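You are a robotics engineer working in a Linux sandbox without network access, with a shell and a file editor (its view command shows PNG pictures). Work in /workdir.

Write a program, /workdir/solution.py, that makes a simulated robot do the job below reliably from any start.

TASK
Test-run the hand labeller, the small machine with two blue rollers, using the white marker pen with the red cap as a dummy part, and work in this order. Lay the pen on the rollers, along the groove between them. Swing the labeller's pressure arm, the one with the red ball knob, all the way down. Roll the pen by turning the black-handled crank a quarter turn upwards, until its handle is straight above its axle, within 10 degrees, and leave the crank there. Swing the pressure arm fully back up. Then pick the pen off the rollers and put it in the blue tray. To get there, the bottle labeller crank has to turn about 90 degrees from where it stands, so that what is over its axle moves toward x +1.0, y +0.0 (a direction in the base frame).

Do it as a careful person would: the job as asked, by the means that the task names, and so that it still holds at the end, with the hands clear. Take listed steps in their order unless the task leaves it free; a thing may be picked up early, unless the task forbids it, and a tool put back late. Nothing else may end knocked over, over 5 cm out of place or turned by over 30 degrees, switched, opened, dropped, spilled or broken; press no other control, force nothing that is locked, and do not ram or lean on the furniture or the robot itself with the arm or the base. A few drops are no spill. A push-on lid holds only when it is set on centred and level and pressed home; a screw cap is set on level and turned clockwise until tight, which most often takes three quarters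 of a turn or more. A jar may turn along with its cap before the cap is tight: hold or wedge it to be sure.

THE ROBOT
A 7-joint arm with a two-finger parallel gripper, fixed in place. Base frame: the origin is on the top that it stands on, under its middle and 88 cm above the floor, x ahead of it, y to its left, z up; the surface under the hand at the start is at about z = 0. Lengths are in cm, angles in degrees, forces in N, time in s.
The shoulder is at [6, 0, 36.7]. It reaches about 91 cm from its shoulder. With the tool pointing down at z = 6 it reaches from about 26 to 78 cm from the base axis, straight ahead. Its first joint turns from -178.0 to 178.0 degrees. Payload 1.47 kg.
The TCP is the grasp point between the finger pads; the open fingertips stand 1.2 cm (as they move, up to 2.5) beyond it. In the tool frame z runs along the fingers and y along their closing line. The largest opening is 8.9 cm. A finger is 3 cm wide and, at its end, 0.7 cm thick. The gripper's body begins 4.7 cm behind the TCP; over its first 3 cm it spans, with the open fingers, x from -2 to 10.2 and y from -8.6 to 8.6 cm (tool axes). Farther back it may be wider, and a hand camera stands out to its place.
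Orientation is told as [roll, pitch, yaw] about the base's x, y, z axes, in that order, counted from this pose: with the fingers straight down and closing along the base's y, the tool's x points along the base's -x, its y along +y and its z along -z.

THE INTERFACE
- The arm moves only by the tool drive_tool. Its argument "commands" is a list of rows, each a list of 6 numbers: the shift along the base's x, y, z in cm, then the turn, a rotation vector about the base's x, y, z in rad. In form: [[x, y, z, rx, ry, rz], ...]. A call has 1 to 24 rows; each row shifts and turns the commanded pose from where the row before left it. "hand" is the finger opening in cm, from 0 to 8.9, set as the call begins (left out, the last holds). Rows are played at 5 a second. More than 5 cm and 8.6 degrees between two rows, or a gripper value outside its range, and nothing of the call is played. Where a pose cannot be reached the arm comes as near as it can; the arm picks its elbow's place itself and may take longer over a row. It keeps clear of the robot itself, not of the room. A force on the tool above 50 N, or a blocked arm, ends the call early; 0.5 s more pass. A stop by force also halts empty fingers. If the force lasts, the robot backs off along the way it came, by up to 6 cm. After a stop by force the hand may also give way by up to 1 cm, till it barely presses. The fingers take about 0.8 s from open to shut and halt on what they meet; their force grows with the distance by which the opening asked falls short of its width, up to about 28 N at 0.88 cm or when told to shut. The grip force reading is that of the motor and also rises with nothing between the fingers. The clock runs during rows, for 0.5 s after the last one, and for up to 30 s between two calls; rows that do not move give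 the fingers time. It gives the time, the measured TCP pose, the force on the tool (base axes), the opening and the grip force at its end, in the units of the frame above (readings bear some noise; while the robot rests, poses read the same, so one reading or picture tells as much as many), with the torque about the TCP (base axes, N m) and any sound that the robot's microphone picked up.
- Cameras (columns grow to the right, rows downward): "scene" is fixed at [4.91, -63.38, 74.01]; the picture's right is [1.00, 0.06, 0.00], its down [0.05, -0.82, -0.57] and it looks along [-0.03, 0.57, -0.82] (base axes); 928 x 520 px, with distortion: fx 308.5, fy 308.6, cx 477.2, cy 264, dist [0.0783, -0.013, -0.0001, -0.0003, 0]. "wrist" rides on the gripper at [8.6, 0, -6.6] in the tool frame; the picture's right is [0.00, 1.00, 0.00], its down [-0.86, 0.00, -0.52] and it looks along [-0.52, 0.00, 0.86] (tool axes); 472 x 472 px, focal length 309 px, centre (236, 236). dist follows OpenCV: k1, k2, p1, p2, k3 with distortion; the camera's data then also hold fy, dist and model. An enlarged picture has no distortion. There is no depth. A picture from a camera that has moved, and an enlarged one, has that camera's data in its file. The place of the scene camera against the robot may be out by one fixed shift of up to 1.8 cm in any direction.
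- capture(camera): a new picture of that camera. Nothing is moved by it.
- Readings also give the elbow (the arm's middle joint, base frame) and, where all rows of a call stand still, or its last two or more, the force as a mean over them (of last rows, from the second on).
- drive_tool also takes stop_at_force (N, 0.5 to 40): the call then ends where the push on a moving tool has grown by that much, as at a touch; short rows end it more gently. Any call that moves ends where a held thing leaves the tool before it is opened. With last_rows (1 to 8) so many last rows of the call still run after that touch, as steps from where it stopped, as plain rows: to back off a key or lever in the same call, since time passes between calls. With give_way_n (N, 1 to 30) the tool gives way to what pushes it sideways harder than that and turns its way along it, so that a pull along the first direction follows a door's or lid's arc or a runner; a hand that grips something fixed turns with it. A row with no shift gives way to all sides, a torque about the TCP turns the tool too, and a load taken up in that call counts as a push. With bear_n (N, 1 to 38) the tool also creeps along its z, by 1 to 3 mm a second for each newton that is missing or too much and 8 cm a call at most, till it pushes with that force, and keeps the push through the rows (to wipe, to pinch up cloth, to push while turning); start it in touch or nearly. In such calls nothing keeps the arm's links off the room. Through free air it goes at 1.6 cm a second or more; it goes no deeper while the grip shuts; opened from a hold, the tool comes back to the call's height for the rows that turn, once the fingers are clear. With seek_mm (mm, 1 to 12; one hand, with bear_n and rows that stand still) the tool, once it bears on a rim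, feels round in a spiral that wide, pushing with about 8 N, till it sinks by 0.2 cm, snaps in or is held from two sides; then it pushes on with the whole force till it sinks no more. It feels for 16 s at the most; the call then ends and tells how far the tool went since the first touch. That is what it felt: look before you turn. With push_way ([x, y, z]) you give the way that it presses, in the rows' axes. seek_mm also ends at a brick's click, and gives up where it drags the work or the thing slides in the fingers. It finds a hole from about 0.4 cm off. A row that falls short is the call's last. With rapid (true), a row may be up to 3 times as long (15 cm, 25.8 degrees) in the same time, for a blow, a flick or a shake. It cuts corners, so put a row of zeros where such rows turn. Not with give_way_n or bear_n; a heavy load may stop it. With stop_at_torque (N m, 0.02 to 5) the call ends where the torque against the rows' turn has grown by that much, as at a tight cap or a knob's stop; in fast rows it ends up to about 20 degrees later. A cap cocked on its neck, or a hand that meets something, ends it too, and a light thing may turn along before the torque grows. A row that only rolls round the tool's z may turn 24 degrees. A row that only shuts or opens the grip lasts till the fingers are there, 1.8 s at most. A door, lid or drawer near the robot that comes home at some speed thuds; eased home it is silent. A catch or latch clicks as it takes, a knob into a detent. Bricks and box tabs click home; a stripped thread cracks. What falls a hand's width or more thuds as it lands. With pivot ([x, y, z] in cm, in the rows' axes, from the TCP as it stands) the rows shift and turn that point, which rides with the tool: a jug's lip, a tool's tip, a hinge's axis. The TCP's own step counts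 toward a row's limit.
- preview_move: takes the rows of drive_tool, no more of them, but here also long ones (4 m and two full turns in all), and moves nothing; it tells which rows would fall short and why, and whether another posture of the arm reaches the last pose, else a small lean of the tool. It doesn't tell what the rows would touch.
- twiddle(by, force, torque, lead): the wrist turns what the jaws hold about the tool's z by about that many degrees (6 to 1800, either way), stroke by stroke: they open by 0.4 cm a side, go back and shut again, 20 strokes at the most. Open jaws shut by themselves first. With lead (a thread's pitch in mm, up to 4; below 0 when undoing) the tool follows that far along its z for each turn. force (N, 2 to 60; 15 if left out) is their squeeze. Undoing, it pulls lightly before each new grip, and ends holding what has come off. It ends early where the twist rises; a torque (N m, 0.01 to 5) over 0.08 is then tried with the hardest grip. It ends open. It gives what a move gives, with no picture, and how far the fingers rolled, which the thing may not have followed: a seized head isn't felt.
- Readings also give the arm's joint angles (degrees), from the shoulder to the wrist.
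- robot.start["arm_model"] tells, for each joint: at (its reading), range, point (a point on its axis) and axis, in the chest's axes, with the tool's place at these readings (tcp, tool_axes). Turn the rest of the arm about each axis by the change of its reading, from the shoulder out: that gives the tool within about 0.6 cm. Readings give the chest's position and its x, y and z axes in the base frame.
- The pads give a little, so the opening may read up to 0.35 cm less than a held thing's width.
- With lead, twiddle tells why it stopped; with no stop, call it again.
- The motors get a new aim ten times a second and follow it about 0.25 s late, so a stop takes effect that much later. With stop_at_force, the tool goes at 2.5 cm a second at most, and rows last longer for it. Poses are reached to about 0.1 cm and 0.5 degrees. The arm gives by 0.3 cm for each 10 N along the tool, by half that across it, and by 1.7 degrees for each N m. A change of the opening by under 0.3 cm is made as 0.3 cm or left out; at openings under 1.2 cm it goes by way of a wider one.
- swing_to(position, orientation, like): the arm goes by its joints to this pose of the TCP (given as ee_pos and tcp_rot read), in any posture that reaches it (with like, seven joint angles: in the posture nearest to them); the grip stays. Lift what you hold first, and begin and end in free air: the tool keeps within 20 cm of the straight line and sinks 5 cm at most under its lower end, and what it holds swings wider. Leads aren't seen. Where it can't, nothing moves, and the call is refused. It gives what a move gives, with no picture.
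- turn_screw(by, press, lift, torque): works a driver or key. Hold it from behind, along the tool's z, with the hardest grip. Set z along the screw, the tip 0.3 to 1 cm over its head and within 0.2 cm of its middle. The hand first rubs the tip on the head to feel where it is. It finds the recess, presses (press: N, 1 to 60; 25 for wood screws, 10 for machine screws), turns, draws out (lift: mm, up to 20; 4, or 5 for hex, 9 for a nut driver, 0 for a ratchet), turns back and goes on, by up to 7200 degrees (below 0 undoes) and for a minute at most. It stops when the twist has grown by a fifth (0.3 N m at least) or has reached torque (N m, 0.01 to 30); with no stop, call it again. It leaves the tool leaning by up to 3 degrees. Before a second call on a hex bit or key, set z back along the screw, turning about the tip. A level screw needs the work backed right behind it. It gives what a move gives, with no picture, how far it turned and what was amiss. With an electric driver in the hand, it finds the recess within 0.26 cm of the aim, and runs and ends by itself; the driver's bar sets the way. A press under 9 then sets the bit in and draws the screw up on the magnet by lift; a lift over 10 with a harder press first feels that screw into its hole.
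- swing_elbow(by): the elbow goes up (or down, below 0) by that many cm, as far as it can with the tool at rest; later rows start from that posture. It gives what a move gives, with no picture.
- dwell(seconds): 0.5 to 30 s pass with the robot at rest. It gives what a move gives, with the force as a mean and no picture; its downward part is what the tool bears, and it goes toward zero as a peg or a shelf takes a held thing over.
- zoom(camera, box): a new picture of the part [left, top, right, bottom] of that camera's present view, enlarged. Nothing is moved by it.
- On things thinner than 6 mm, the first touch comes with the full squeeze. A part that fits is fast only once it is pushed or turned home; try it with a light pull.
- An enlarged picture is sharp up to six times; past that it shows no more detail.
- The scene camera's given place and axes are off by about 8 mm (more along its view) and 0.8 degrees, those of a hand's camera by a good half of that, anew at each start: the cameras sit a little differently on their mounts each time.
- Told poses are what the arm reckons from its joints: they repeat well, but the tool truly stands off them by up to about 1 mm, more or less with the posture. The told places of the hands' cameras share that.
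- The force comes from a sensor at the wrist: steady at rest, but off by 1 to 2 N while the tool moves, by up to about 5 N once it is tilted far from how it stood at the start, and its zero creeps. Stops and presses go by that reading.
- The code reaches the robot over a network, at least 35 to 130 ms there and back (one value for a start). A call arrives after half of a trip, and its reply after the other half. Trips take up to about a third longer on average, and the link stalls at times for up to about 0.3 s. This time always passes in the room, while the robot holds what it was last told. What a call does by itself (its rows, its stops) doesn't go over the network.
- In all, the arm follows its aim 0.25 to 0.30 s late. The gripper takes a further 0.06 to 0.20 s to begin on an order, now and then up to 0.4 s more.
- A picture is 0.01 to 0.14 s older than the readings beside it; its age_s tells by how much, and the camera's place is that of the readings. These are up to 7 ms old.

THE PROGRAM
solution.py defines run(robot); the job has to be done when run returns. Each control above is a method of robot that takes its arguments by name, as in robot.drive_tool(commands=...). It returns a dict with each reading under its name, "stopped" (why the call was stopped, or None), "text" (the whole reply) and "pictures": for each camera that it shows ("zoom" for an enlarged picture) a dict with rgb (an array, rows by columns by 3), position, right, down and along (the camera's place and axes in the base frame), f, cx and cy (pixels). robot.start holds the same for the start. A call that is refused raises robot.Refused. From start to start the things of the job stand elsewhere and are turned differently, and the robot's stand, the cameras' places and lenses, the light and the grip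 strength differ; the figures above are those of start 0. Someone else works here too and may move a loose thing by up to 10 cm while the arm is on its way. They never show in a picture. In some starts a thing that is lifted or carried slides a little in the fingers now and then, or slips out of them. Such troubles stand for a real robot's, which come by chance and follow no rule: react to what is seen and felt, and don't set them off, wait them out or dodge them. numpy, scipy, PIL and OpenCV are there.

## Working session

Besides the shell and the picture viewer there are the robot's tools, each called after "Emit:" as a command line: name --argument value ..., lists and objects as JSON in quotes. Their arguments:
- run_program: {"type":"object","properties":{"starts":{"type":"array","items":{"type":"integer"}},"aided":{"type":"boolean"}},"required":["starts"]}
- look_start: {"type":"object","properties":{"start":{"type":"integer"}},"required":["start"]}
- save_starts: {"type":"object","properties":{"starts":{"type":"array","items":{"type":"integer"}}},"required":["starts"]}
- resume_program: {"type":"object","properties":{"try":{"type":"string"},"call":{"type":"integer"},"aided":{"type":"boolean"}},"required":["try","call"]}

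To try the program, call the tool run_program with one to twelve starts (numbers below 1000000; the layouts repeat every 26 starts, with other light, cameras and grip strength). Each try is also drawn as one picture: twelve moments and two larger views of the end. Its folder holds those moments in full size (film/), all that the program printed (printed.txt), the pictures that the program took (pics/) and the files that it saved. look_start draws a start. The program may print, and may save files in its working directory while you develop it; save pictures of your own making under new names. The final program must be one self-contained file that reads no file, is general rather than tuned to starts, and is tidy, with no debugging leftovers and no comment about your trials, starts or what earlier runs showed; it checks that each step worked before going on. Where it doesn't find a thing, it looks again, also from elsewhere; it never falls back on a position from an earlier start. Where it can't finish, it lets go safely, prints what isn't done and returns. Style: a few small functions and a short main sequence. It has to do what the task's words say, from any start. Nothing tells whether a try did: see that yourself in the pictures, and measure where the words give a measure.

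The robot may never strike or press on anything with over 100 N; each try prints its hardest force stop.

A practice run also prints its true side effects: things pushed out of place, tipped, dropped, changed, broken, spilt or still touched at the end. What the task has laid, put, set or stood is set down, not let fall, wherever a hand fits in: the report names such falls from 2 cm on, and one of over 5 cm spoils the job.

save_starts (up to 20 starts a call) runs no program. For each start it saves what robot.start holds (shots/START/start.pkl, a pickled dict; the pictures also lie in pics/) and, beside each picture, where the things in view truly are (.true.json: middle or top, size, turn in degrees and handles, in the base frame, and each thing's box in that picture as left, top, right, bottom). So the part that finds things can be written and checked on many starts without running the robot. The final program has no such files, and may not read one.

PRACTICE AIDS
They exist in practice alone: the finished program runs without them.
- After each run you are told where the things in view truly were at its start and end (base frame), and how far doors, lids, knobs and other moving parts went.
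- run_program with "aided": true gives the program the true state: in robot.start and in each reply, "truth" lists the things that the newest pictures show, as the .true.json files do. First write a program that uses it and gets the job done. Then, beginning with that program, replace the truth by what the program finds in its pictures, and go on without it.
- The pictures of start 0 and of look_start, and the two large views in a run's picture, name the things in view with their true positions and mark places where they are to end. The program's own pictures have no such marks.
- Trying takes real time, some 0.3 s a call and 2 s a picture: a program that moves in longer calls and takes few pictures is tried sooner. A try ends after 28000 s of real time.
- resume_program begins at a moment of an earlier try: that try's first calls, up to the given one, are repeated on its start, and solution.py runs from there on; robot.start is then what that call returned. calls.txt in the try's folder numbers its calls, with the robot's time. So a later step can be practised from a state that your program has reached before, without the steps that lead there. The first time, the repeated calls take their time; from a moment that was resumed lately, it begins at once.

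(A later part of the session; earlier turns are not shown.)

```bash
cd /workdir && ls && cat src/a_head.py src/b_vision.py
```

```text
__pycache__
build.sh
dev
mk.sh
pics
runs
shots
solution.py
src
start0
tab.py
"""Test-run of the hand labeller with the marker pen as a dummy part.

The labeller's frame lies on the bench under the middle of the rollers: u points to the
machine's back, v along the rollers away from the crank, z up. Units are cm, degrees and N.
"""
from collections import namedtuple
from contextlib import suppress
from itertools import product

import cv2
import numpy as np
from scipy.optimize import least_squares
from scipy.spatial.transform import Rotation

U, V, UP = np.eye(3)

SHOULDER = np.array([6.0, 0.0, 36.7])
ARM_SPAN, HAND_LENGTH, WRIST_OFFSET = 64.9, 24.7, 7.6
CAMERA = np.array([8.6, 0.0, -6.6])
FINGERTIP, PAD_HALF_WIDTH = 2.48, 1.5
HUB_RADIUS, HUB_HEIGHT = 35.0, 45.0

ROLLER_U, ROLLER_Z, ROLLER_RADIUS, ROLLER_END = 2.07, 6.0, 1.33, 6.8
GROOVE = np.array([0.0, 0.0, 6.78])
LEVER_PIVOT, LEVER_KNOB = np.array([7.2, 0.0, 13.4]), np.array([3.7, 0.0, 11.0])
KNOB_RADIUS, LEVER_UP, LEVER_DOWN = 1.3, 0.0, 85.0
CRANK_AXLE, CRANK_HANDLE = np.array([-2.07, -14.5, 6.0]), np.array([-4.5, 0.0, 0.0])
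HANDLE_WIDTH, CRANK_UP = 2.24, 90.0
PEN_RADIUS, PEN_END, PEN_ON_ROLLERS = 0.87, 6.75, 7.9
CAP, PLUG, RED_RADIUS = (2.03, 6.55), (-6.0, -6.75), 0.82
TRAY_RIM = 5.0

# Solid parts as boxes, each from its lowest to its highest corner, in their own frames.
MACHINE = np.array([
    [[-3.4, -7.0, 4.6], [3.4, 7.0, 7.3]],
    [[-5.5, 7.0, 0.0], [8.5, 7.7, 7.5]],
    [[-5.5, -7.7, 0.0], [8.5, -7.0, 7.5]],
    [[-7.7, -16.3, 4.8], [-1.0, -7.7, 7.2]],
    [[-3.2, -16.3, 4.8], [-1.0, -9.5, 11.7]],
    [[5.9, -8.2, 18.5], [13.0, 8.2, 26.0]],
    [[5.9, 6.8, 0.0], [13.0, 8.2, 22.0]],
    [[5.9, -8.2, 0.0], [13.0, -6.8, 22.0]]])
TRAY_WALLS = np.array([
    [[9.3, -8.5, 0.0], [11.0, 8.5, 5.0]], [[-11.0, -8.5, 0.0], [-9.3, 8.5, 5.0]],
    [[-11.0, 6.8, 0.0], [11.0, 8.5, 5.0]], [[-11.0, -8.5, 0.0], [11.0, -6.8, 5.0]]])

RED, ROLLER_BLUE, TRAY_BLUE = (-12, 12), (200, 214), (215, 232)

Pen = namedtuple("Pen", "centre axis")


class Trouble(Exception):
    """A step cannot go on."""


class Dropped(Trouble):
    """The pen has left the fingers."""


# ---------------------------------------------------------------- geometry

def turn(axis, degrees):
    return Rotation.from_rotvec(np.radians(degrees) * np.asarray(axis)).as_matrix()


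def wrap(degrees):
    return (degrees + 180) % 360 - 180


def bearing(vector):
    return np.degrees(np.arctan2(vector[1], vector[0]))


def unit(vector):
    return vector / np.linalg.norm(vector, axis=-1, keepdims=True)


def tool(heading, lean=0.0):
    """Fingers down, the camera's side towards `heading`, the fingers leaning to that side."""
    return turn(UP, heading) @ turn(V, -lean) @ np.diag([1.0, -1.0, -1.0])


def reachable(position, axes, margin=1.5):
    wrist = position - HAND_LENGTH * axes[:, 2] - SHOULDER
    across = np.linalg.norm(np.cross(wrist, axes[:, 2])) - WRIST_OFFSET
    return np.hypot(wrist @ axes[:, 2], across) < ARM_SPAN - margin


def leaned_out(axes, target, offset):
    """The pose that has the tool's point `offset` at `target`, leaned outward as reach demands."""
    hinge = unit(np.cross(target - SHOULDER, UP))
    for degrees in range(0, 46, 3):
        leaned = turn(hinge, degrees) @ axes
        if reachable(target - leaned @ offset, leaned):
            return target - leaned @ offset, leaned
    raise Trouble("the place is out of reach")


def viewpoint(target, axes, distance):
    """The pose from which the wrist camera sees `target` well clear of the fingers."""
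    return leaned_out(axes, target, CAMERA + distance * np.array([-0.4, 0.0, 0.92]))


def to_polar(position, axes):
    """A pose as radius, azimuth, height, spin against the radius, and swing out of plumb."""
    hinge = np.cross(-UP, axes[:, 2])
    swing = hinge / np.sinc(np.arccos(np.clip(-axes[2, 2], -1, 1)) / np.pi)
    heading = bearing(Rotation.from_rotvec(-swing).apply(axes[:, 0]))
    out = position - SHOULDER
    return np.r_[np.hypot(*out[:2]), bearing(out), position[2], wrap(heading - bearing(out)), swing]


def from_polar(polar):
    radius, azimuth, height, spin = polar[:4]
    position = turn(UP, azimuth) @ [radius, 0, height] + SHOULDER * [1, 1, 0]
    return position, Rotation.from_rotvec(polar[4:]).as_matrix() @ tool(azimuth + spin)


class Frame:
    """A place on the bench with a yaw."""

    def __init__(self, x, y, yaw):
        self.origin, self.yaw, self.axes = np.array([x, y, 0.0]), yaw, turn(UP, yaw)

    def point(self, local):
        return self.origin + np.asarray(local) @ self.axes.T

    def local(self, point):
        return (point - self.origin) @ self.axes

    def meets(self, boxes, points, margin=0.4):
        local = self.local(points)[:, None]
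        return ((local > boxes[:, 0] - margin) & (local < boxes[:, 1] + margin)).all(axis=2).any()


def grid(xs, ys, zs):
    return np.stack(np.meshgrid(xs, ys, zs, indexing="ij"), axis=-1).reshape(-1, 3)


def hand_points(position, axes):
    """Points on the nearly shut hand, all but its fingertips."""
    fingers = [grid([-1.5, 0, 1.5], [-y, y], z) for y, z in
               ((2.5, 0.5), (2.8, -0.7), (3.8, -2.2), (4.9, -3.5), (5.6, -4.8), (6.3, -6), (6.3, -8.5))]
    body = grid([-3.7, 0, 3.7], [-5.3, 0, 5.3], [-6.5, -9, -12, -15])
    camera = grid([6, 7.5, 9, 10.5], [-2.3, 0, 2.3], -6.3)
    return position + np.concatenate(fingers + [body, camera, grid(-5.5, [-2, 2], -8)]) @ axes.T


def knob_at(angle):
    return LEVER_PIVOT + turn(V, -angle) @ LEVER_KNOB


def handle_at(angle):
    return CRANK_AXLE + turn(V, angle) @ CRANK_HANDLE


# ---------------------------------------------------------------- pictures

class View:
    """A white-balanced picture and its camera, corrected by `mount` (shift, then turn)."""

    def __init__(self, picture, mount=np.zeros(6)):
        self.told = np.array(picture["position"]), np.stack(
            [picture["right"], picture["down"], picture["along"]], axis=1)
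        self.focal, self.middle = picture["f"], np.array([picture["cx"], picture["cy"]]) - 0.5
        self.lens = picture.get("dist", np.zeros(2))[:2]
        self.remount(mount)
        rgb = cv2.GaussianBlur(picture["rgb"].astype(np.float32) / 255, (0, 0), 0.6)
        high, low = rgb.max(axis=2), rgb.min(axis=2)
        grey = rgb[(high - low < 0.3 * high) & (high > 0.2) & (high < 0.96)]
        if len(grey) > 500:
            rgb /= np.median(grey / grey.mean(axis=1, keepdims=True), axis=0)
        self.hue, self.saturation, self.value = cv2.split(cv2.cvtColor(rgb, cv2.COLOR_RGB2HSV))

    def remount(self, mount):
        position, axes = self.told
        self.position = position + axes @ mount[:3]
        self.axes = axes @ Rotation.from_rotvec(mount[3:], degrees=True).as_matrix()

    def mask(self, colour):
        hue_fits = (self.hue - colour[0]) % 360 < colour[1] - colour[0]
        return (hue_fits & (self.saturation > 0.33) & (self.value > 0.1)).astype(np.uint8)

    def rays(self, pixels):
        flat = (pixels - self.middle) / self.focal
        return unit(np.c_[flat, np.ones(len(flat))] @ self.axes.T)

    def sample(self, image, points):
        """The image's values where the points show, NaN where they are out of view."""
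        local = (points - self.position) @ self.axes
        flat = local[..., :2] / np.maximum(local[..., 2:], 0.01)
        square = (flat ** 2).sum(axis=-1, keepdims=True)
        bent = flat * (1 + self.lens[0] * square + self.lens[1] * square ** 2)
        column, row = np.moveaxis(np.rint(bent * self.focal + self.middle), -1, 0)
        seen = (square[..., 0] < 4.5) & (column >= 0) & (row >= 0)
        seen &= (column < image.shape[1]) & (row < image.shape[0])
        values = np.full(seen.shape, np.nan)
        values[seen] = image[row[seen].astype(int), column[seen].astype(int)]
        return values

    def outline(self, colour, near, radius):
        """Pixels on the edge of that colour, within `radius` of the point `near`."""
        mask = cv2.morphologyEx(self.mask(colour), cv2.MORPH_OPEN, np.ones((3, 3), np.uint8))
        contours, _ = cv2.findContours(mask, cv2.RETR_EXTERNAL, cv2.CHAIN_APPROX_NONE)
        pixels = np.concatenate([np.zeros((0, 1, 2)), *contours])[:, 0]
        inside = ((pixels > 1) & (pixels < np.array(mask.shape[::-1]) - 2)).all(axis=1)
        away = np.linalg.norm(np.cross(self.rays(pixels), near - self.position), axis=1)
        return pixels[inside & (away < radius)]


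def patches(view, colour, height, smallest, largest):
    """Middles of the patches of that colour and area (cm2) on a level plane round the robot."""
    cell, line = 0.4, np.arange(-100, 100, 0.4)
    plane = view.sample(view.mask(colour), grid(line + SHOULDER[0], line, height)) > 0
    plane = cv2.morphologyEx(plane.reshape(len(line), -1).astype(np.uint8), cv2.MORPH_CLOSE,
                             np.ones((5, 5), np.uint8))
    _, _, stats, middles = cv2.connectedComponentsWithStats(plane)
    return [middle[::-1] * cell + line[0] + SHOULDER[:2]
            for area, middle in zip(stats[1:, cv2.CC_STAT_AREA] * cell ** 2, middles[1:])
            if smallest < area < largest]


def best_match(view, marks, around, span, step, yaws):
    """The score and frame at which the marks (image, points, weight) agree best with the view."""
    line = np.arange(-span, span + step / 2, step)
    places = grid(around[0] + line, around[1] + line, 0)
    scores = np.zeros((len(yaws), len(places)))
    for row, yaw in zip(scores, yaws):
        for image, points, weight in marks:
            values = view.sample(image, places[:, None] + points @ turn(UP, yaw).T)
            row += weight * np.nan_to_num(values).mean(axis=1)
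    best_yaw, best_place = np.unravel_index(scores.argmax(), scores.shape)
    return scores.max(), Frame(*places[best_place, :2], yaws[best_yaw])


def soft(mask, sigma=1.0):
    return cv2.GaussianBlur(mask.astype(np.float32), (0, 0), sigma)


def halo(mask, pixels):
    """1 on the mask, fading within some pixels of it."""
    return np.exp(-(cv2.distanceTransform(1 - mask, cv2.DIST_L2, 3) / pixels) ** 2)


def roller_marks(view):
    blue, along = soft(view.mask(ROLLER_BLUE)), np.linspace(-6, 6, 7)
    rollers = grid([-2.5, -1.7, 1.7, 2.5], along, ROLLER_Z + 0.3)
    around = np.r_[grid([-2, 2], [-8.5, 8.5], ROLLER_Z), grid([-5.5, 5.5], [-4, 0, 4], ROLLER_Z)]
    return [(blue, rollers, 1.0), (blue, around, -1.0), (blue, grid(0, along, ROLLER_Z), -0.1)]


def spot_labeller(view):
    """Rough frames of a pair of blue rollers with a red knob behind it, the likeliest first."""
    marks = roller_marks(view) + [(halo(view.mask(RED), 4), knob_at(LEVER_UP)[None], 0.5)]
    found = [best_match(view, marks, middle, 4, 0.8, np.arange(0, 360, 4))
             for middle in patches(view, ROLLER_BLUE, ROLLER_Z, 25, 260)]
    print("labeller scores", [round(float(s), 2) for s, _ in found])  # DBG
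    return [frame for score, frame in sorted(found, key=lambda f: -f[0]) if score > 1.02]


def spot_tray(view, least=0.72):
    """Frames of blue rectangles of the tray's size, the likeliest first."""
    blue = soft(view.mask(TRAY_BLUE), 2)
    inside = grid(np.linspace(-10, 10, 7), np.linspace(-7.5, 7.5, 5), TRAY_RIM)
    around = np.r_[grid([-13.5, 13.5], [-8, -4, 0, 4, 8], TRAY_RIM),
                   grid([-10, -5, 0, 5, 10], [-11, 11], TRAY_RIM)]
    marks = [(blue, inside, 1.0), (blue, around, -1.0)]
    found = [best_match(view, marks, middle, 7, 0.7, np.arange(0, 180, 5))
             for middle in patches(view, TRAY_BLUE, TRAY_RIM, 150, 800)]
    print("tray scores", [round(float(s), 2) for s, _ in found])  # DBG
    return [frame for score, frame in sorted(found, key=lambda f: -f[0]) if score > least]


def spot_pen(view):
    """Level pens on the bench or as high as the rollers, told by cap and plug, the likeliest first."""
    red, found = view.mask(RED), []
    for height in (PEN_RADIUS, PEN_ON_ROLLERS):
        beside = np.r_[grid([-6, -3, 0, 3, 6], [-2.5, 2.5], height), grid([-8, -4.5, 1, 8], 0, height)]
        marks = [(soft(red), grid(np.linspace(2.5, 6.1, 5), [-0.4, 0.4], height), 1.0),
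                 (soft(red), beside, -2.0), (halo(red, 1.5), grid(-6.35, 0, height), 0.5)]
        for middle in patches(view, RED, height, 3, 30):
            score, frame = best_match(view, marks, middle, 6, 0.4, np.arange(0, 360, 4))
            found.append((score, Pen(frame.point(height * UP), frame.axes[:, 0])))
    print("pen scores", [(round(float(s), 2), float(p.centre[2])) for s, p in found if s > 1])  # DBG
    return [pen for score, pen in sorted(found, key=lambda f: -f[0]) if score > 1.1]


def miss_cylinder(view, rays, start, end, radius):
    """How far each ray passes outside a cylinder's coat, or its end face at `end`; below 0 inside."""
    axis, offset = unit(end - start), view.position - start
    cosine = rays @ axis
    across = rays - cosine[:, None] * axis
    sine = np.linalg.norm(across, axis=1)
    sideways = np.abs(np.cross(across, axis) @ offset) / sine
    along = offset @ axis - cosine * (across @ offset) / sine ** 2
    slant = cosine / sine * np.sqrt(np.maximum(radius ** 2 - sideways ** 2, 0))
    beyond = np.maximum(slant - along, along - np.abs(slant) - np.linalg.norm(end - start))
    return np.maximum(sideways - radius, beyond * sine)


def fit_edges(misses, spread):
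    """Offsets of about `spread` that bring the edges onto a model, and the share that fits."""
    def residuals(x, scale):
        miss = misses(x * spread) / scale
        return np.r_[miss / np.sqrt(1 + miss ** 2), x]

    x = np.zeros(len(spread))
    for scale in (0.6, 0.25, 0.1):
        x = least_squares(residuals, x, args=(scale,), max_nfev=25).x
    left = np.abs(misses(x * spread))
    return x * spread, (left < 0.15).sum() / max(len(left), 100)


def fit_labeller(views, frame):
    """The labeller's frame and the wrist camera's mounting error from views of the rollers."""
    edges = [view.outline(ROLLER_BLUE, frame.point(GROOVE), 9) for view in views]

    def moved(x):
        return Frame(*(frame.origin[:2] + x[:2]), frame.yaw + x[2])

    def misses(x):
        rollers = [moved(x).point(grid(u, [-ROLLER_END - x[3], ROLLER_END + x[3]], ROLLER_Z))
                   for u in (-ROLLER_U, ROLLER_U)]
        result = []
        for view, pixels in zip(views, edges):
            view.remount(x[5:])
            rays = view.rays(pixels)
            result.append(np.minimum(*[miss_cylinder(view, rays, *ends, ROLLER_RADIUS + x[4])
                                       for ends in rollers]))
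        return np.concatenate(result)

    x, share = fit_edges(misses, np.r_[2, 2, 5, 0.03, 0.03, [0.3] * 3, [0.2] * 3])
    print("fit labeller", moved(x).origin.round(2), round(moved(x).yaw, 2), x[3:].round(2), round(share, 2))  # DBG
    return (moved(x), x[5:]) if share > 0.55 else (None, None)


def fit_pen(view, pen):
    """The pen near a guess, from the outlines of its cap and plug; None if it isn't there."""
    edges = [view.rays(view.outline(RED, pen.centre + np.mean(part) * pen.axis, radius))
             for part, radius in ((CAP, 4.2), (PLUG, 3.0))]
    side = unit(np.cross(UP, pen.axis))

    def moved(x):
        return Pen(pen.centre + x[:3], unit(pen.axis + x[3] * side + x[4] * UP))

    def misses(x):
        centre, axis = moved(x)
        return np.concatenate([miss_cylinder(view, rays, *(centre + np.outer(part, axis)), RED_RADIUS)
                               for rays, part in zip(edges, (CAP, PLUG))])

    if min(map(len, edges)) < 15:
        return None
    x, share = fit_edges(misses, np.array([1, 1, 0.3, 0.2, 0.05]))
    print("fit pen", moved(x).centre.round(2), moved(x).axis.round(3), round(share, 2))  # DBG
    return moved(x) if share > 0.6 else None


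def lever_angle(view, labeller):
    """The pressure arm's angle, from where the red knob shows on its arc; None if unseen."""
    angles = np.arange(LEVER_UP - 10, LEVER_DOWN + 10, 0.5)
    knobs = labeller.point([knob_at(angle) for angle in angles])
    rays = view.rays(view.outline(RED, labeller.point(knob_at(LEVER_DOWN / 2)), 11))
    misses = np.linalg.norm(np.cross(rays[:, None], knobs - view.position), axis=2) - KNOB_RADIUS
    votes = np.exp(-(misses / 0.2) ** 2).sum(axis=0)
    girth = 2 * np.pi * KNOB_RADIUS * view.focal / np.linalg.norm(knobs - view.position, axis=1)
    print("lever", angles[votes.argmax()], round((votes / girth).max(), 2))  # DBG
    return angles[votes.argmax()] if (votes / girth).max() > 0.3 else None


def crank_angle(view, labeller):
    """The crank's angle above level, from where its black handle stands out; None if unseen."""
    angles = np.arange(-25, 125, 1.0)
    grips = labeller.point([handle_at(angle) + grid(0, [-0.8, -0.3, 0.2], 0) for angle in angles])
    sideways = unit(np.cross(labeller.axes[:, 1], grips - view.position))

    def shade(*offsets):
        return np.mean([view.sample(view.value, grips + offset * sideways) for offset in offsets], axis=(0, 2))

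    outside = np.minimum(shade(-1.2, -1.35), shade(1.2, 1.35))
    contrast = np.nan_to_num(1 - shade(-1.0, -0.85, -0.4, 0.4, 0.85, 1.0) / (outside + 0.01))
    print("crank", angles[contrast > contrast.max() - 0.08], contrast.max().round(2))  # DBG
    return np.median(angles[contrast > contrast.max() - 0.08]) if contrast.max() > 0.25 else None
```

```bash
cd /workdir && cat src/c_arm.py src/d_job.py src/e_take.py; cat build.sh mk.sh
```

```text
# ---------------------------------------------------------------- the arm

class Arm:
    """The robot with its latest readings, the pose last asked of it and the pen it holds, in tool axes."""

    def __init__(self, robot):
        self.robot, self.mount, self.held = robot, np.zeros(6), None
        self.read(robot.start)
        self.aim = self.position, self.axes

    def read(self, reply):
        self.position = np.array(reply["ee_pos"], float)
        self.axes = Rotation.from_euler("xyz", reply["tcp_rot"], degrees=True).as_matrix() @ tool(180)
        self.force, self.torque = np.array(reply["ft_force"]), np.array(reply["wrist_torque"])
        self.gap, self.wrist_joint = reply["finger_gap"], reply["joint angles"][6]
        self.reply = reply  # DBG

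    def look(self, camera="wrist"):
        picture = self.robot.capture(camera=camera)["pictures"][camera]
        return View(picture, self.mount if camera == "wrist" else np.zeros(6))

    def corner(self, across=0.0):
        """Where the pads' lowest corner is, `across` along the closing line."""
        return self.position + self.axes @ [-PAD_HALF_WIDTH, across, FINGERTIP]

    def grip(self, opening):
        self.read(self.robot.drive_tool(commands=[[0] * 6] * 2, hand=opening))

    def pinch(self, pen):
        """Shut the fingers on that pen; whether they have it."""
        self.grip(0)
        if 1.35 < self.gap < 2.15:
            self.held = Pen((pen.centre - self.position) @ self.axes, pen.axis @ self.axes)
        return self.held is not None

    def release(self):
        self.held = None
        self.grip(2.7)

    def follow(self, poses, step=4.0, degrees=7.5, pressing=False, **options):
        """Drive through the poses; False if a touch (stop_at_force) ended the move.

        While `pressing` the arm is bent, so rows count from its aim instead of from its pose.
        """
        position, axes = self.aim if pressing else (self.position, self.axes)
        rows = []
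        for next_position, next_axes in poses:
            shift = next_position - position
            twist = Rotation.from_matrix(next_axes @ axes.T).as_rotvec()
            count = int(max(np.linalg.norm(shift) / step, np.degrees(np.linalg.norm(twist)) / degrees)) + 1
            rows += [(np.r_[shift, twist] / count).tolist()] * count
            position, axes = next_position, next_axes
        rows.append([0] * 6)
        self.aim = position, axes
        for first in range(0, len(rows), 24):
            reply = self.robot.drive_tool(commands=rows[first:first + 24], **options)
            self.read(reply)
            if reply["stopped"] or "out of reach" in reply["text"]:
                print("   stop:", reply["stopped"] or reply["text"][:300], self.position, self.force)  # DBG
                self.aim = self.position, self.axes
                if "left the tool" in (reply["stopped"] or ""):
                    self.held = None
                    raise Dropped("what was held left the fingers")
                if reply["stopped"] and "stop_at_force" in options:
                    return False
                raise Trouble(reply["stopped"] or "a pose is out of reach")
        return True

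    def move(self, position, axes=None, **options):
        return self.follow([(position, self.axes if axes is None else axes)], **options)

    def polar(self):
        polar = to_polar(self.position, self.axes)
        if abs(polar[3]) > 150 and polar[3] * self.wrist_joint > 0:
            polar[3] -= 360 * np.sign(polar[3])
        return polar

    def sweep(self, stations, **options):
        """Drive round the base through polar stations, so that the wrist never winds up."""
        poses, start = [], self.polar()
        for end in stations:
            change = np.abs(end - start)
            length = np.hypot(change[0], change[2]) + np.radians(change[1]) * max(start[0], end[0])
            angle = abs((end - start)[[1, 3]].sum()) + np.degrees(np.linalg.norm(change[4:]))
            count = int(max(length / 3.9, angle / 7.4)) + 1
            poses += [from_polar(polar) for polar in np.linspace(start, end, count + 1)[1:]]
            start = end
        self.follow(poses, **options)

    def travel(self, position, axes, **options):
        self.sweep([to_polar(position, axes)], **options)

    def via_hub(self, goal, **options):
        """Draw in, swing round high and close to the base, and reach out to the polar `goal`."""
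        hubs = [np.r_[HUB_RADIUS, polar[1], HUB_HEIGHT, polar[3], 0, 0, 0] for polar in (self.polar(), goal)]
        self.sweep(hubs + [goal], **options)

    def approach(self, position, axes):
        """Go to a pose in free air: straight on if it is near, else by way of the hub."""
        if np.linalg.norm(position - self.position) < 32:
            self.travel(position, axes)
        else:
            self.via_hub(to_polar(position, axes))


def survey(arm):
    """Pictures from where the arm is, then from all round the base."""
    yield arm.look()
    yield arm.look("scene")
    _, azimuth, _, spin = arm.polar()[:4]
    for next_azimuth in sorted(range(-105, 106, 30), key=lambda a: abs(a - azimuth)):
        arm.via_hub(np.r_[HUB_RADIUS, next_azimuth, HUB_HEIGHT, np.copysign(155, spin), 0, 0, 0])
        yield arm.look()
        yield arm.look("scene")


# ---------------------------------------------------------------- finding things

def in_the_open(labeller, point, front=-15):
    """Whether the point is on the free part of the bench, before the row of machines."""
    return labeller.local(point)[0] < front and 22 < np.hypot(*(point - SHOULDER)[:2]) < 88


def far_side(labeller):
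    """The heading along the rollers that points away from the robot."""
    return labeller.yaw - np.copysign(90, labeller.local(SHOULDER)[1])


def measure_labeller(arm, labeller):
    """Look at the rollers from three sides, which also calibrates the wrist camera."""
    sideways = turn(labeller.axes[:, 1], -15) @ tool(far_side(labeller), 12)
    views = []
    for axes in (tool(labeller.yaw + 180, -15), sideways, tool(labeller.yaw, 40)):
        pose = viewpoint(labeller.point(GROOVE), axes, 30)
        if views:
            arm.travel(*pose)
        else:
            arm.via_hub(to_polar(*pose), hand=6)
        views.append(arm.look())
        print("view", arm.reply["joint angles"], arm.reply["elbow"])  # DBG
        if len(views) == 1:
            yaws = labeller.yaw + np.arange(-14, 15, 2)
            _, labeller = best_match(views[0], roller_marks(views[0]), labeller.origin, 6, 0.5, yaws)
        labeller, mount = fit_labeller(views, labeller)
        if labeller is None:
            return None
    arm.mount = mount
    return labeller


def find_labeller(arm):
    for view in survey(arm):
        for rough in spot_labeller(view)[:1]:
            labeller = measure_labeller(arm, rough)
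            if labeller:
                return labeller
    raise Trouble("the labeller was not found")


def find_tray(arm, labeller):
    for view in survey(arm):
        for rough in [tray for tray in spot_tray(view) if in_the_open(labeller, tray.origin)][:1]:
            axes = tool(bearing(rough.origin - SHOULDER), 35)
            arm.via_hub(to_polar(*viewpoint(rough.point(TRAY_RIM * UP), axes, 45)))
            for tray in spot_tray(arm.look(), least=0.85):
                if np.linalg.norm(tray.origin - rough.origin) < 16:
                    return tray
    raise Trouble("the tray was not found")


def likely_pens(view, labeller):
    """The pens in the view that lie before the machines or on top of the rollers."""
    def likely(centre):
        if centre[2] > TRAY_RIM:
            return np.all(np.abs(labeller.local(centre)[:2]) < [6, 9])
        return in_the_open(labeller, centre, front=-4)

    return [pen for pen in spot_pen(view) if likely(pen.centre)]


def find_pen(arm, labeller):
    """Spot the pen, then measure it from close above."""
    for view in survey(arm):
        for guess in likely_pens(view, labeller)[:1]:
            arm.approach(*viewpoint(guess.centre, turn(labeller.axes[:, 1], -12) @ tool(far_side(labeller), 15), 32))
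            close = arm.look()
            for pen in likely_pens(close, labeller):
                pen = fit_pen(close, pen)
                if pen:
                    return pen
    raise Trouble("the pen was not found")


def pen_in_groove(view, labeller):
    """The pen, if it lies down in the groove, either way round."""
    for way in (1, -1):
        pen = fit_pen(view, Pen(labeller.point(GROOVE), way * labeller.axes[:, 1]))
        if pen and np.all(np.abs(labeller.local(pen.centre) - GROOVE) < [0.5, 0.7, 0.5]) \
                and abs(pen.axis @ labeller.axes[:, 1]) > np.cos(np.radians(4)):
            return pen
    return None


# ---------------------------------------------------------------- handling the pen

def corner_pose(point, axes, across=0.0):
    """The pose that puts the pads' lowest corner, `across` along the closing line, at `point`."""
    return point - axes @ [-PAD_HALF_WIDTH, across, FINGERTIP], axes


def pinch_pose(centre, axes):
    """The pose that has a level pen with this centre just within the pads' lowest corner."""
    along = unit(np.cross(UP, axes[:, 1]) * np.sign(np.cross(UP, axes[:, 1]) @ axes[:, 0]))
    down = np.cross(along, axes[:, 1])
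    return corner_pose(centre + (0.65 - 0.9 * abs(axes[2, 1])) * down - along, axes)


def groove_lean(labeller, least):
    """The smallest lean along the rollers at which the groove is in reach."""
    for lean in range(least, 41, 2):
        if reachable(*pinch_pose(labeller.point(GROOVE), tool(far_side(labeller), lean))):
            return lean
    raise Trouble("the rollers are out of reach")


def held_pen(arm):
    """Where the pen now is in the fingers, in the base frame."""
    pen = fit_pen(arm.look(), Pen(arm.position + arm.axes @ arm.held.centre, arm.axes @ arm.held.axis))
    if arm.gap < 1.0:
        arm.held = None
        raise Dropped("the pen is not in the fingers")
    if pen:
        arm.held = Pen((pen.centre - arm.position) @ arm.axes, pen.axis @ arm.axes)
    print("in hand", arm.held.centre.round(2), arm.held.axis.round(3))  # DBG
    return Pen(arm.position + arm.axes @ arm.held.centre, arm.axes @ arm.held.axis)


def plan_grasp(pen, lean, camera_at_cap, obstacles):
    """The plainest pinch on the lying pen that is in reach and clear of the (frame, boxes) given."""
    azimuth = bearing(pen.centre - SHOULDER)
    centre = pen.centre if pen.centre[2] > 1.2 else np.r_[pen.centre[:2], PEN_RADIUS]
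    choices = product((True, False), range(-24, 25, 4), (0, -1.5, 1.5, -3, 3, -4.5))
    for at_cap, roll, shift in sorted(choices, key=lambda c: 9 * (c[0] != camera_at_cap) + abs(c[1]) + 2 * abs(c[2])):
        heading = azimuth + np.clip(wrap(bearing(pen.axis) + 180 * (not at_cap) - azimuth), -168, 168)
        axes = turn(turn(UP, heading) @ U, roll) @ tool(heading, lean)
        position, _ = pinch_pose(centre + shift * pen.axis, axes)
        path = np.concatenate([hand_points(position - back * axes[:, 2], axes) for back in range(0, 12, 2)])
        if reachable(position, axes, 1.0) and not any(frame.meets(boxes, path) for frame, boxes in obstacles):
            print("plan", at_cap, roll, shift)  # DBG
            return position, axes
    raise Trouble("the pen lies where the hand cannot get at it")


def fetch_pen(arm, labeller, lean, obstacles):
    """Find the lying pen, pinch it and lift it, if possible so that the cap will point away from the crank."""
    camera_at_cap = wrap(far_side(labeller) - labeller.yaw) > 0
    for _ in range(5):
        pen = find_pen(arm, labeller)
        position, axes = plan_grasp(pen, lean, camera_at_cap, obstacles)
        above = position - 13 * axes[:, 2]
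        arm.sweep([to_polar(above + 3 * UP, axes), to_polar(above, axes)], hand=3)
        for back in (3, 0):
            pen = fit_pen(arm.look(), pen)
            if pen is None:
                break
            closer, closer_axes = plan_grasp(pen, lean, camera_at_cap, obstacles)
            if np.linalg.norm(closer - position) > 2 or np.trace(closer_axes.T @ axes) < 2.9:
                break
            position, axes = closer, closer_axes
            arm.move(position - back * axes[:, 2], axes, step=2 if back else 0.5, **({} if back else {"stop_at_force": 6}))
        else:
            if arm.pinch(pen):
                print("grasp", (arm.position - position).round(2), arm.gap, arm.force)  # DBG
                arm.move(arm.position + max(3, 11.5 - pen.centre[2]) * unit(UP - axes[:, 2]), step=2)
                return
        arm.move(above, hand=3)
    raise Trouble("the pen could not be picked up")


def before_rollers(labeller, axes, height=11.5):
    """A pose in front of the rollers, from which the hand gets in under the pressure arm."""
    return pinch_pose(labeller.point([-9, 0, height]), axes)


def set_in_groove(arm, labeller, lean):
    """Centre the held pen between the side plates, lower it to a touch and let go."""
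    along = labeller.axes[:, 1]
    axes = turn(along, -3) @ tool(far_side(labeller), lean)
    arm.travel(*before_rollers(labeller, axes))
    arm.move(*pinch_pose(labeller.point([0, 0, 10]), axes), step=2)
    for nudge in (0, 0.25, -0.25, 0.5, -0.5):
        pen = held_pen(arm)
        levelling = Rotation.from_rotvec(np.cross(pen.axis, along) * np.sign(pen.axis @ along)).as_matrix()
        offset = levelling @ (arm.position - pen.centre)
        print("held", labeller.local(pen.centre).round(2), (pen.axis @ labeller.axes).round(3))  # DBG
        arm.move(labeller.point([0, nudge, 8.9]) + offset, levelling @ arm.axes, step=0.7, degrees=3)
        arm.move(labeller.point([0, nudge, 6.6]) + offset, step=0.2, stop_at_force=3.5)
        print("touch", labeller.local(arm.position - offset).round(2), arm.corner()[2].round(2), arm.force, arm.torque)  # DBG
        if min((arm.position - offset)[2] - 0.55, arm.corner()[2]) < 7.45:
            arm.release()
            arm.move(arm.position + 2 * UP, step=1)
            return
        arm.move(arm.position + 1.5 * UP, step=1)
    raise Trouble("the pen does not go in between the side plates")


def back_out(arm, labeller, height):
    """Leave the rollers to the front, then rise."""
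    front = arm.position - labeller.axes[:, 0] * max(0, labeller.local(arm.position)[0] + 8)
    arm.follow([(front, arm.axes), (np.r_[front[:2], height], arm.axes)], step=2.5)


def lay_pen(arm, labeller):
    lean = groove_lean(labeller, least=10)
    for _ in range(4):
        try:
            fetch_pen(arm, labeller, lean, [(labeller, MACHINE)])
            set_in_groove(arm, labeller, lean)
        except Dropped:
            arm.release()
        laid = pen_in_groove(arm.look(), labeller)
        back_out(arm, labeller, 24)
        if laid:
            return
    raise Trouble("the pen does not lie in the groove")


# ---------------------------------------------------------------- working the machine

def knob_axes(labeller):
    """The most upright hand, closing about along the rollers, that reaches the knob."""
    towards = np.sign(-labeller.local(SHOULDER)[1])
    for heading, lean in ((0, 35), (0, 45), (0, 55), (10, 55), (20, 55), (25, 60), (32, 60), (40, 60)):
        axes = tool(labeller.yaw + towards * heading, lean)
        if reachable(labeller.point(knob_at(LEVER_UP - 10)), axes):
            return axes
    raise Trouble("the pressure arm is out of reach")


def swing_lever(arm, labeller, start, goal):
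    """Take the knob and swing the pressure arm on to its stop, until it is seen to be there."""
    axes, way = knob_axes(labeller), np.sign(goal - start)

    def pose(angle, back=0.4):
        return labeller.point(knob_at(angle)) - back * axes[:, 2], axes

    arm.travel(labeller.point([-10, 0, 31]), axes, hand=5.5)
    arm.move(*pose(start, 8))
    angle = lever_angle(arm.look(), labeller)
    for _ in range(3):
        if angle is None or way * (goal - angle) < 3:
            break
        arm.follow([pose(angle, 8), pose(angle)], step=1.5)
        arm.grip(0)
        print("knob grip", arm.gap, arm.force, arm.reply["finger_force"])  # DBG
        with suppress(Dropped):
            arm.follow([pose(a) for a in np.linspace(angle, goal, int(abs(goal - angle) / 3) + 2)], pressing=True)
            for beyond in np.arange(2.5, 21, 2.5):
                print("knob", beyond, labeller.local(arm.position).round(2), arm.gap, (arm.force @ labeller.axes).round(1))  # DBG
                before = arm.position
                arm.move(*pose(goal + way * beyond), pressing=True, stop_at_force=20)
                if np.linalg.norm(arm.position - before) < 0.22:
                    break
            print("knob end", labeller.local(arm.position).round(2), arm.gap, (arm.force @ labeller.axes).round(1))  # DBG
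            arm.move(arm.position, axes, pressing=True, step=0.5)
        arm.grip(5.5)
        arm.move(arm.position - 8 * axes[:, 2], axes, step=2.5)
        angle = lever_angle(arm.look(), labeller)
    arm.move(labeller.point([-10, 0, 31]))
    if angle is None or way * (goal - angle) >= 3:
        raise Trouble("the pressure arm is not at its stop")


def turn_crank(arm, labeller):
    """Cage the handle loosely and lead it up until it is seen to stand above the axle."""
    axes = turn(labeller.axes[:, 1], -40) @ tool(labeller.yaw - 90)

    def pose(angle, back=1.0):
        return labeller.point(handle_at(angle)) - back * axes[:, 2], axes

    def lag(way):
        """By how many degrees the pushing pad is still short of the handle's upright place."""
        short = (labeller.point(handle_at(CRANK_UP)) - arm.position) @ -arm.axes[:, 1] * way
        return np.degrees((short + (arm.gap - HANDLE_WIDTH) / 2) / (4.5 * np.cos(np.radians(40))))

    arm.travel(labeller.point([-15, -8, 24]), axes, hand=4.5)
    arm.move(*pose(0, 10))
    angle = crank_angle(arm.look(), labeller)
    for _ in range(3):
        if angle is None or abs(angle - CRANK_UP) < 6:
            break
        way, aim = np.sign(CRANK_UP - angle), CRANK_UP
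        arm.follow([pose(angle, 10), pose(angle)], step=2)
        arm.grip(HANDLE_WIDTH + 0.35)
        print("crank grip", arm.gap, arm.force)  # DBG
        arm.follow([pose(a) for a in np.linspace(angle, aim, int(abs(aim - angle) / 5) + 2)], pressing=True)
        while lag(way) > 1.5 and abs(aim - CRANK_UP) < 35:
            print("crank lag", aim, lag(way), arm.gap, (arm.force @ labeller.axes).round(1))  # DBG
            aim += way * min(lag(way), 8)
            arm.move(*pose(aim), pressing=True, step=0.3)
        print("crank lag", aim, lag(way), arm.gap, (arm.force @ labeller.axes).round(1))  # DBG
        arm.move(arm.position, axes, pressing=True, step=0.3)
        arm.grip(4.5)
        arm.move(*pose(CRANK_UP, 10), step=2.5)
        angle = crank_angle(arm.look(), labeller)
    arm.move(labeller.point([-15, -8, 24]))
    if angle is None or abs(angle - CRANK_UP) >= 8:
        raise Trouble("the crank's handle is not above its axle")


# ---------------------------------------------------------------- off the rollers, into the tray

class Scoop:
    """Steers the tip of the front finger in the labeller's u and z, and its tilt to the front."""

    OPENING = 3.0

    def __init__(self, arm, labeller, lean):
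        self.arm, self.labeller, self.upright = arm, labeller, tool(far_side(labeller), lean)
        self.across = -np.sign(self.upright[:, 1] @ labeller.axes[:, 0]) / 2
        self.v = -self.upright[:, 0] @ labeller.axes[:, 1] * (1.5 if lean == 0 else 0.5)
        self.aim = np.array([-1.2, 8.3, 2.0])

    def pose(self, aim):
        axes = turn(self.labeller.axes[:, 1], -aim[2]) @ self.upright
        return corner_pose(self.labeller.point([aim[0], self.v, aim[1]]), axes, self.across * self.OPENING)

    def tip(self):
        return self.labeller.local(self.arm.corner(self.across * self.arm.gap))[[0, 2]]

    def load(self):
        return ((self.arm.force - self.rest) @ self.labeller.axes)[[0, 2]] * [-1, 1]

    def enter(self):
        position, axes = self.pose(self.aim)
        self.arm.travel(*before_rollers(self.labeller, axes), hand=self.OPENING)
        self.arm.follow([(position + 2.5 * UP, axes), (position, axes)], step=2)
        self.arm.move(position, axes)
        self.rest = self.arm.force

    def stroke(self, *changes, step=0.15):
        aims = self.aim + np.array(changes)
        self.aim = aims[-1]
        self.arm.follow([self.pose(aim) for aim in aims], step=step, degrees=1.5, pressing=True)
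        print("   tip", self.tip().round(2), "aim", self.aim.round(2), "load", self.load().round(1), self.arm.gap)  # DBG

    def bear(self, index, force):
        """Creep backwards (index 0) or down (index 1) until the tip bears with that force."""
        for _ in range(8):
            missing = force - self.load()[index]
            if abs(missing) < 0.9:
                break
            self.stroke(np.clip(0.055 * missing, -0.3, 0.3) * np.array([[1, 0, 0], [0, -1, 0]][index]))


def take_pen(arm, labeller):
    """Roll the pen up the idle roller with the front fingertip until the pads can close on it."""
    lean = groove_lean(labeller, least=0)
    for _ in range(3):
        scoop = Scoop(arm, labeller, lean)
        scoop.enter()
        pen = pen_in_groove(arm.look(), labeller)
        if not pen:
            raise Trouble("the pen is no longer in the groove")
        scoop.stroke([0, -1.3, 0], step=0.3)
        scoop.bear(1, 5)
        scoop.stroke([0.7, 0, 0])
        scoop.bear(0, 10)
        scoop.stroke([0, 0.25, 6])
        scoop.stroke([0.05, 0.35, 4], [0.4, 0.7, 7])
        centre = labeller.point([1.3, labeller.local(pen.centre)[1], 8.3])
        got = arm.pinch(Pen(centre, pen.axis))
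        print("closed", arm.gap)  # DBG
        if got:
            arm.move(arm.position + 2.5 * UP, step=0.7)
            back_out(arm, labeller, 19)
            return
        arm.move(arm.position + 2.5 * UP, step=0.7, hand=Scoop.OPENING)
    raise Trouble("the pen could not be taken off the rollers")


def tray_pose(arm, tray):
    """The most upright pose that lays the held pen level on the tray's floor, clear of the walls."""
    centre, axis = arm.held
    lean = np.degrees(np.arctan(axis[2] / axis[0]))
    azimuth, spin = bearing(tray.origin - SHOULDER), arm.polar()[3]
    shifts = (-3, -1.5, 0, 1.5, 3)

    def cost(choice):
        new_spin, roll, x, y = choice
        askew = np.sin(np.radians(azimuth + new_spin - tray.yaw))
        return abs(roll) + 2 * np.hypot(x, y) + abs(new_spin - spin) / 30 + 10 * askew ** 2

    for new_spin, roll, x, y in sorted(product(range(-140, 141, 10), range(-32, 33, 4), shifts, shifts), key=cost):
        along, place = turn(UP, azimuth + new_spin) @ U, tray.point([x, y, PEN_RADIUS + 0.3])
        axes = turn(along, roll) @ tool(azimuth + new_spin, lean)
        position = place - axes @ centre
        pen = place + np.outer(np.linspace(-PEN_END, PEN_END, 7), along)
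        if reachable(position, axes, 1.0) and not tray.meets(TRAY_WALLS, pen, 1.4) \
                and not tray.meets(TRAY_WALLS, hand_points(position, axes), 0.7):
            print("tray plan", new_spin, roll, x, y)  # DBG
            return position, axes
    raise Trouble("the tray is out of reach")


def set_in_tray(arm, labeller, tray):
    """Carry the pen over, check that the tray still stands there, lower the pen to a touch and let go."""
    for _ in range(3):
        position, axes = tray_pose(arm, tray)
        arm.travel(*leaned_out(axes, position + 16 * UP, np.zeros(3)))
        seen = spot_tray(arm.look(), least=0.4)
        print("tray seen", [(t.origin - tray.origin).round(1) for t in seen])  # DBG
        if seen and np.linalg.norm(seen[0].origin - tray.origin) < 2:
            held_pen(arm)
            position, axes = tray_pose(arm, tray)
            arm.travel(position + 8 * UP, axes)
            arm.move(position + 1.5 * UP, axes, step=2)
            arm.move(position - 1.0 * UP, axes, step=0.25, stop_at_force=3.5)
            print("tray touch", (arm.position - position).round(2), arm.force)  # DBG
            if arm.position[2] < position[2] + 1.4:
                arm.release()
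                arm.move(*leaned_out(axes, position + 16 * UP, np.zeros(3)), step=2)
                return tray
            arm.move(position + 16 * UP, step=2)
        tray = find_tray(arm, labeller)
    raise Trouble("the pen could not be set down in the tray")


def run(robot):
    arm = Arm(robot)
    try:
        labeller = find_labeller(arm)
        lay_pen(arm, labeller)
        swing_lever(arm, labeller, LEVER_UP, LEVER_DOWN)
        turn_crank(arm, labeller)
        swing_lever(arm, labeller, LEVER_DOWN, LEVER_UP)
        tray = find_tray(arm, labeller)
        print("tray", tray.origin.round(1), tray.yaw)  # DBG
        arm.via_hub(to_polar(*before_rollers(labeller, tool(far_side(labeller), 20), 22)))
        take_pen(arm, labeller)
        set_in_tray(arm, labeller, tray)
    except (Trouble, robot.Refused) as trouble:
        print("Not done:", trouble)
cat src/a_head.py src/b_vision.py src/c_arm.py src/d_job.py src/e_take.py > solution.py
if [ "$1" = final ]; then sed -i '/# DBG$/d' solution.py; fi
python -m py_compile solution.py
# experiment build: library + stdin
sh build.sh; cat >> solution.py
```

```bash
cd /workdir && sh build.sh && wc -l solution.py
```

```text
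927 solution.py
```

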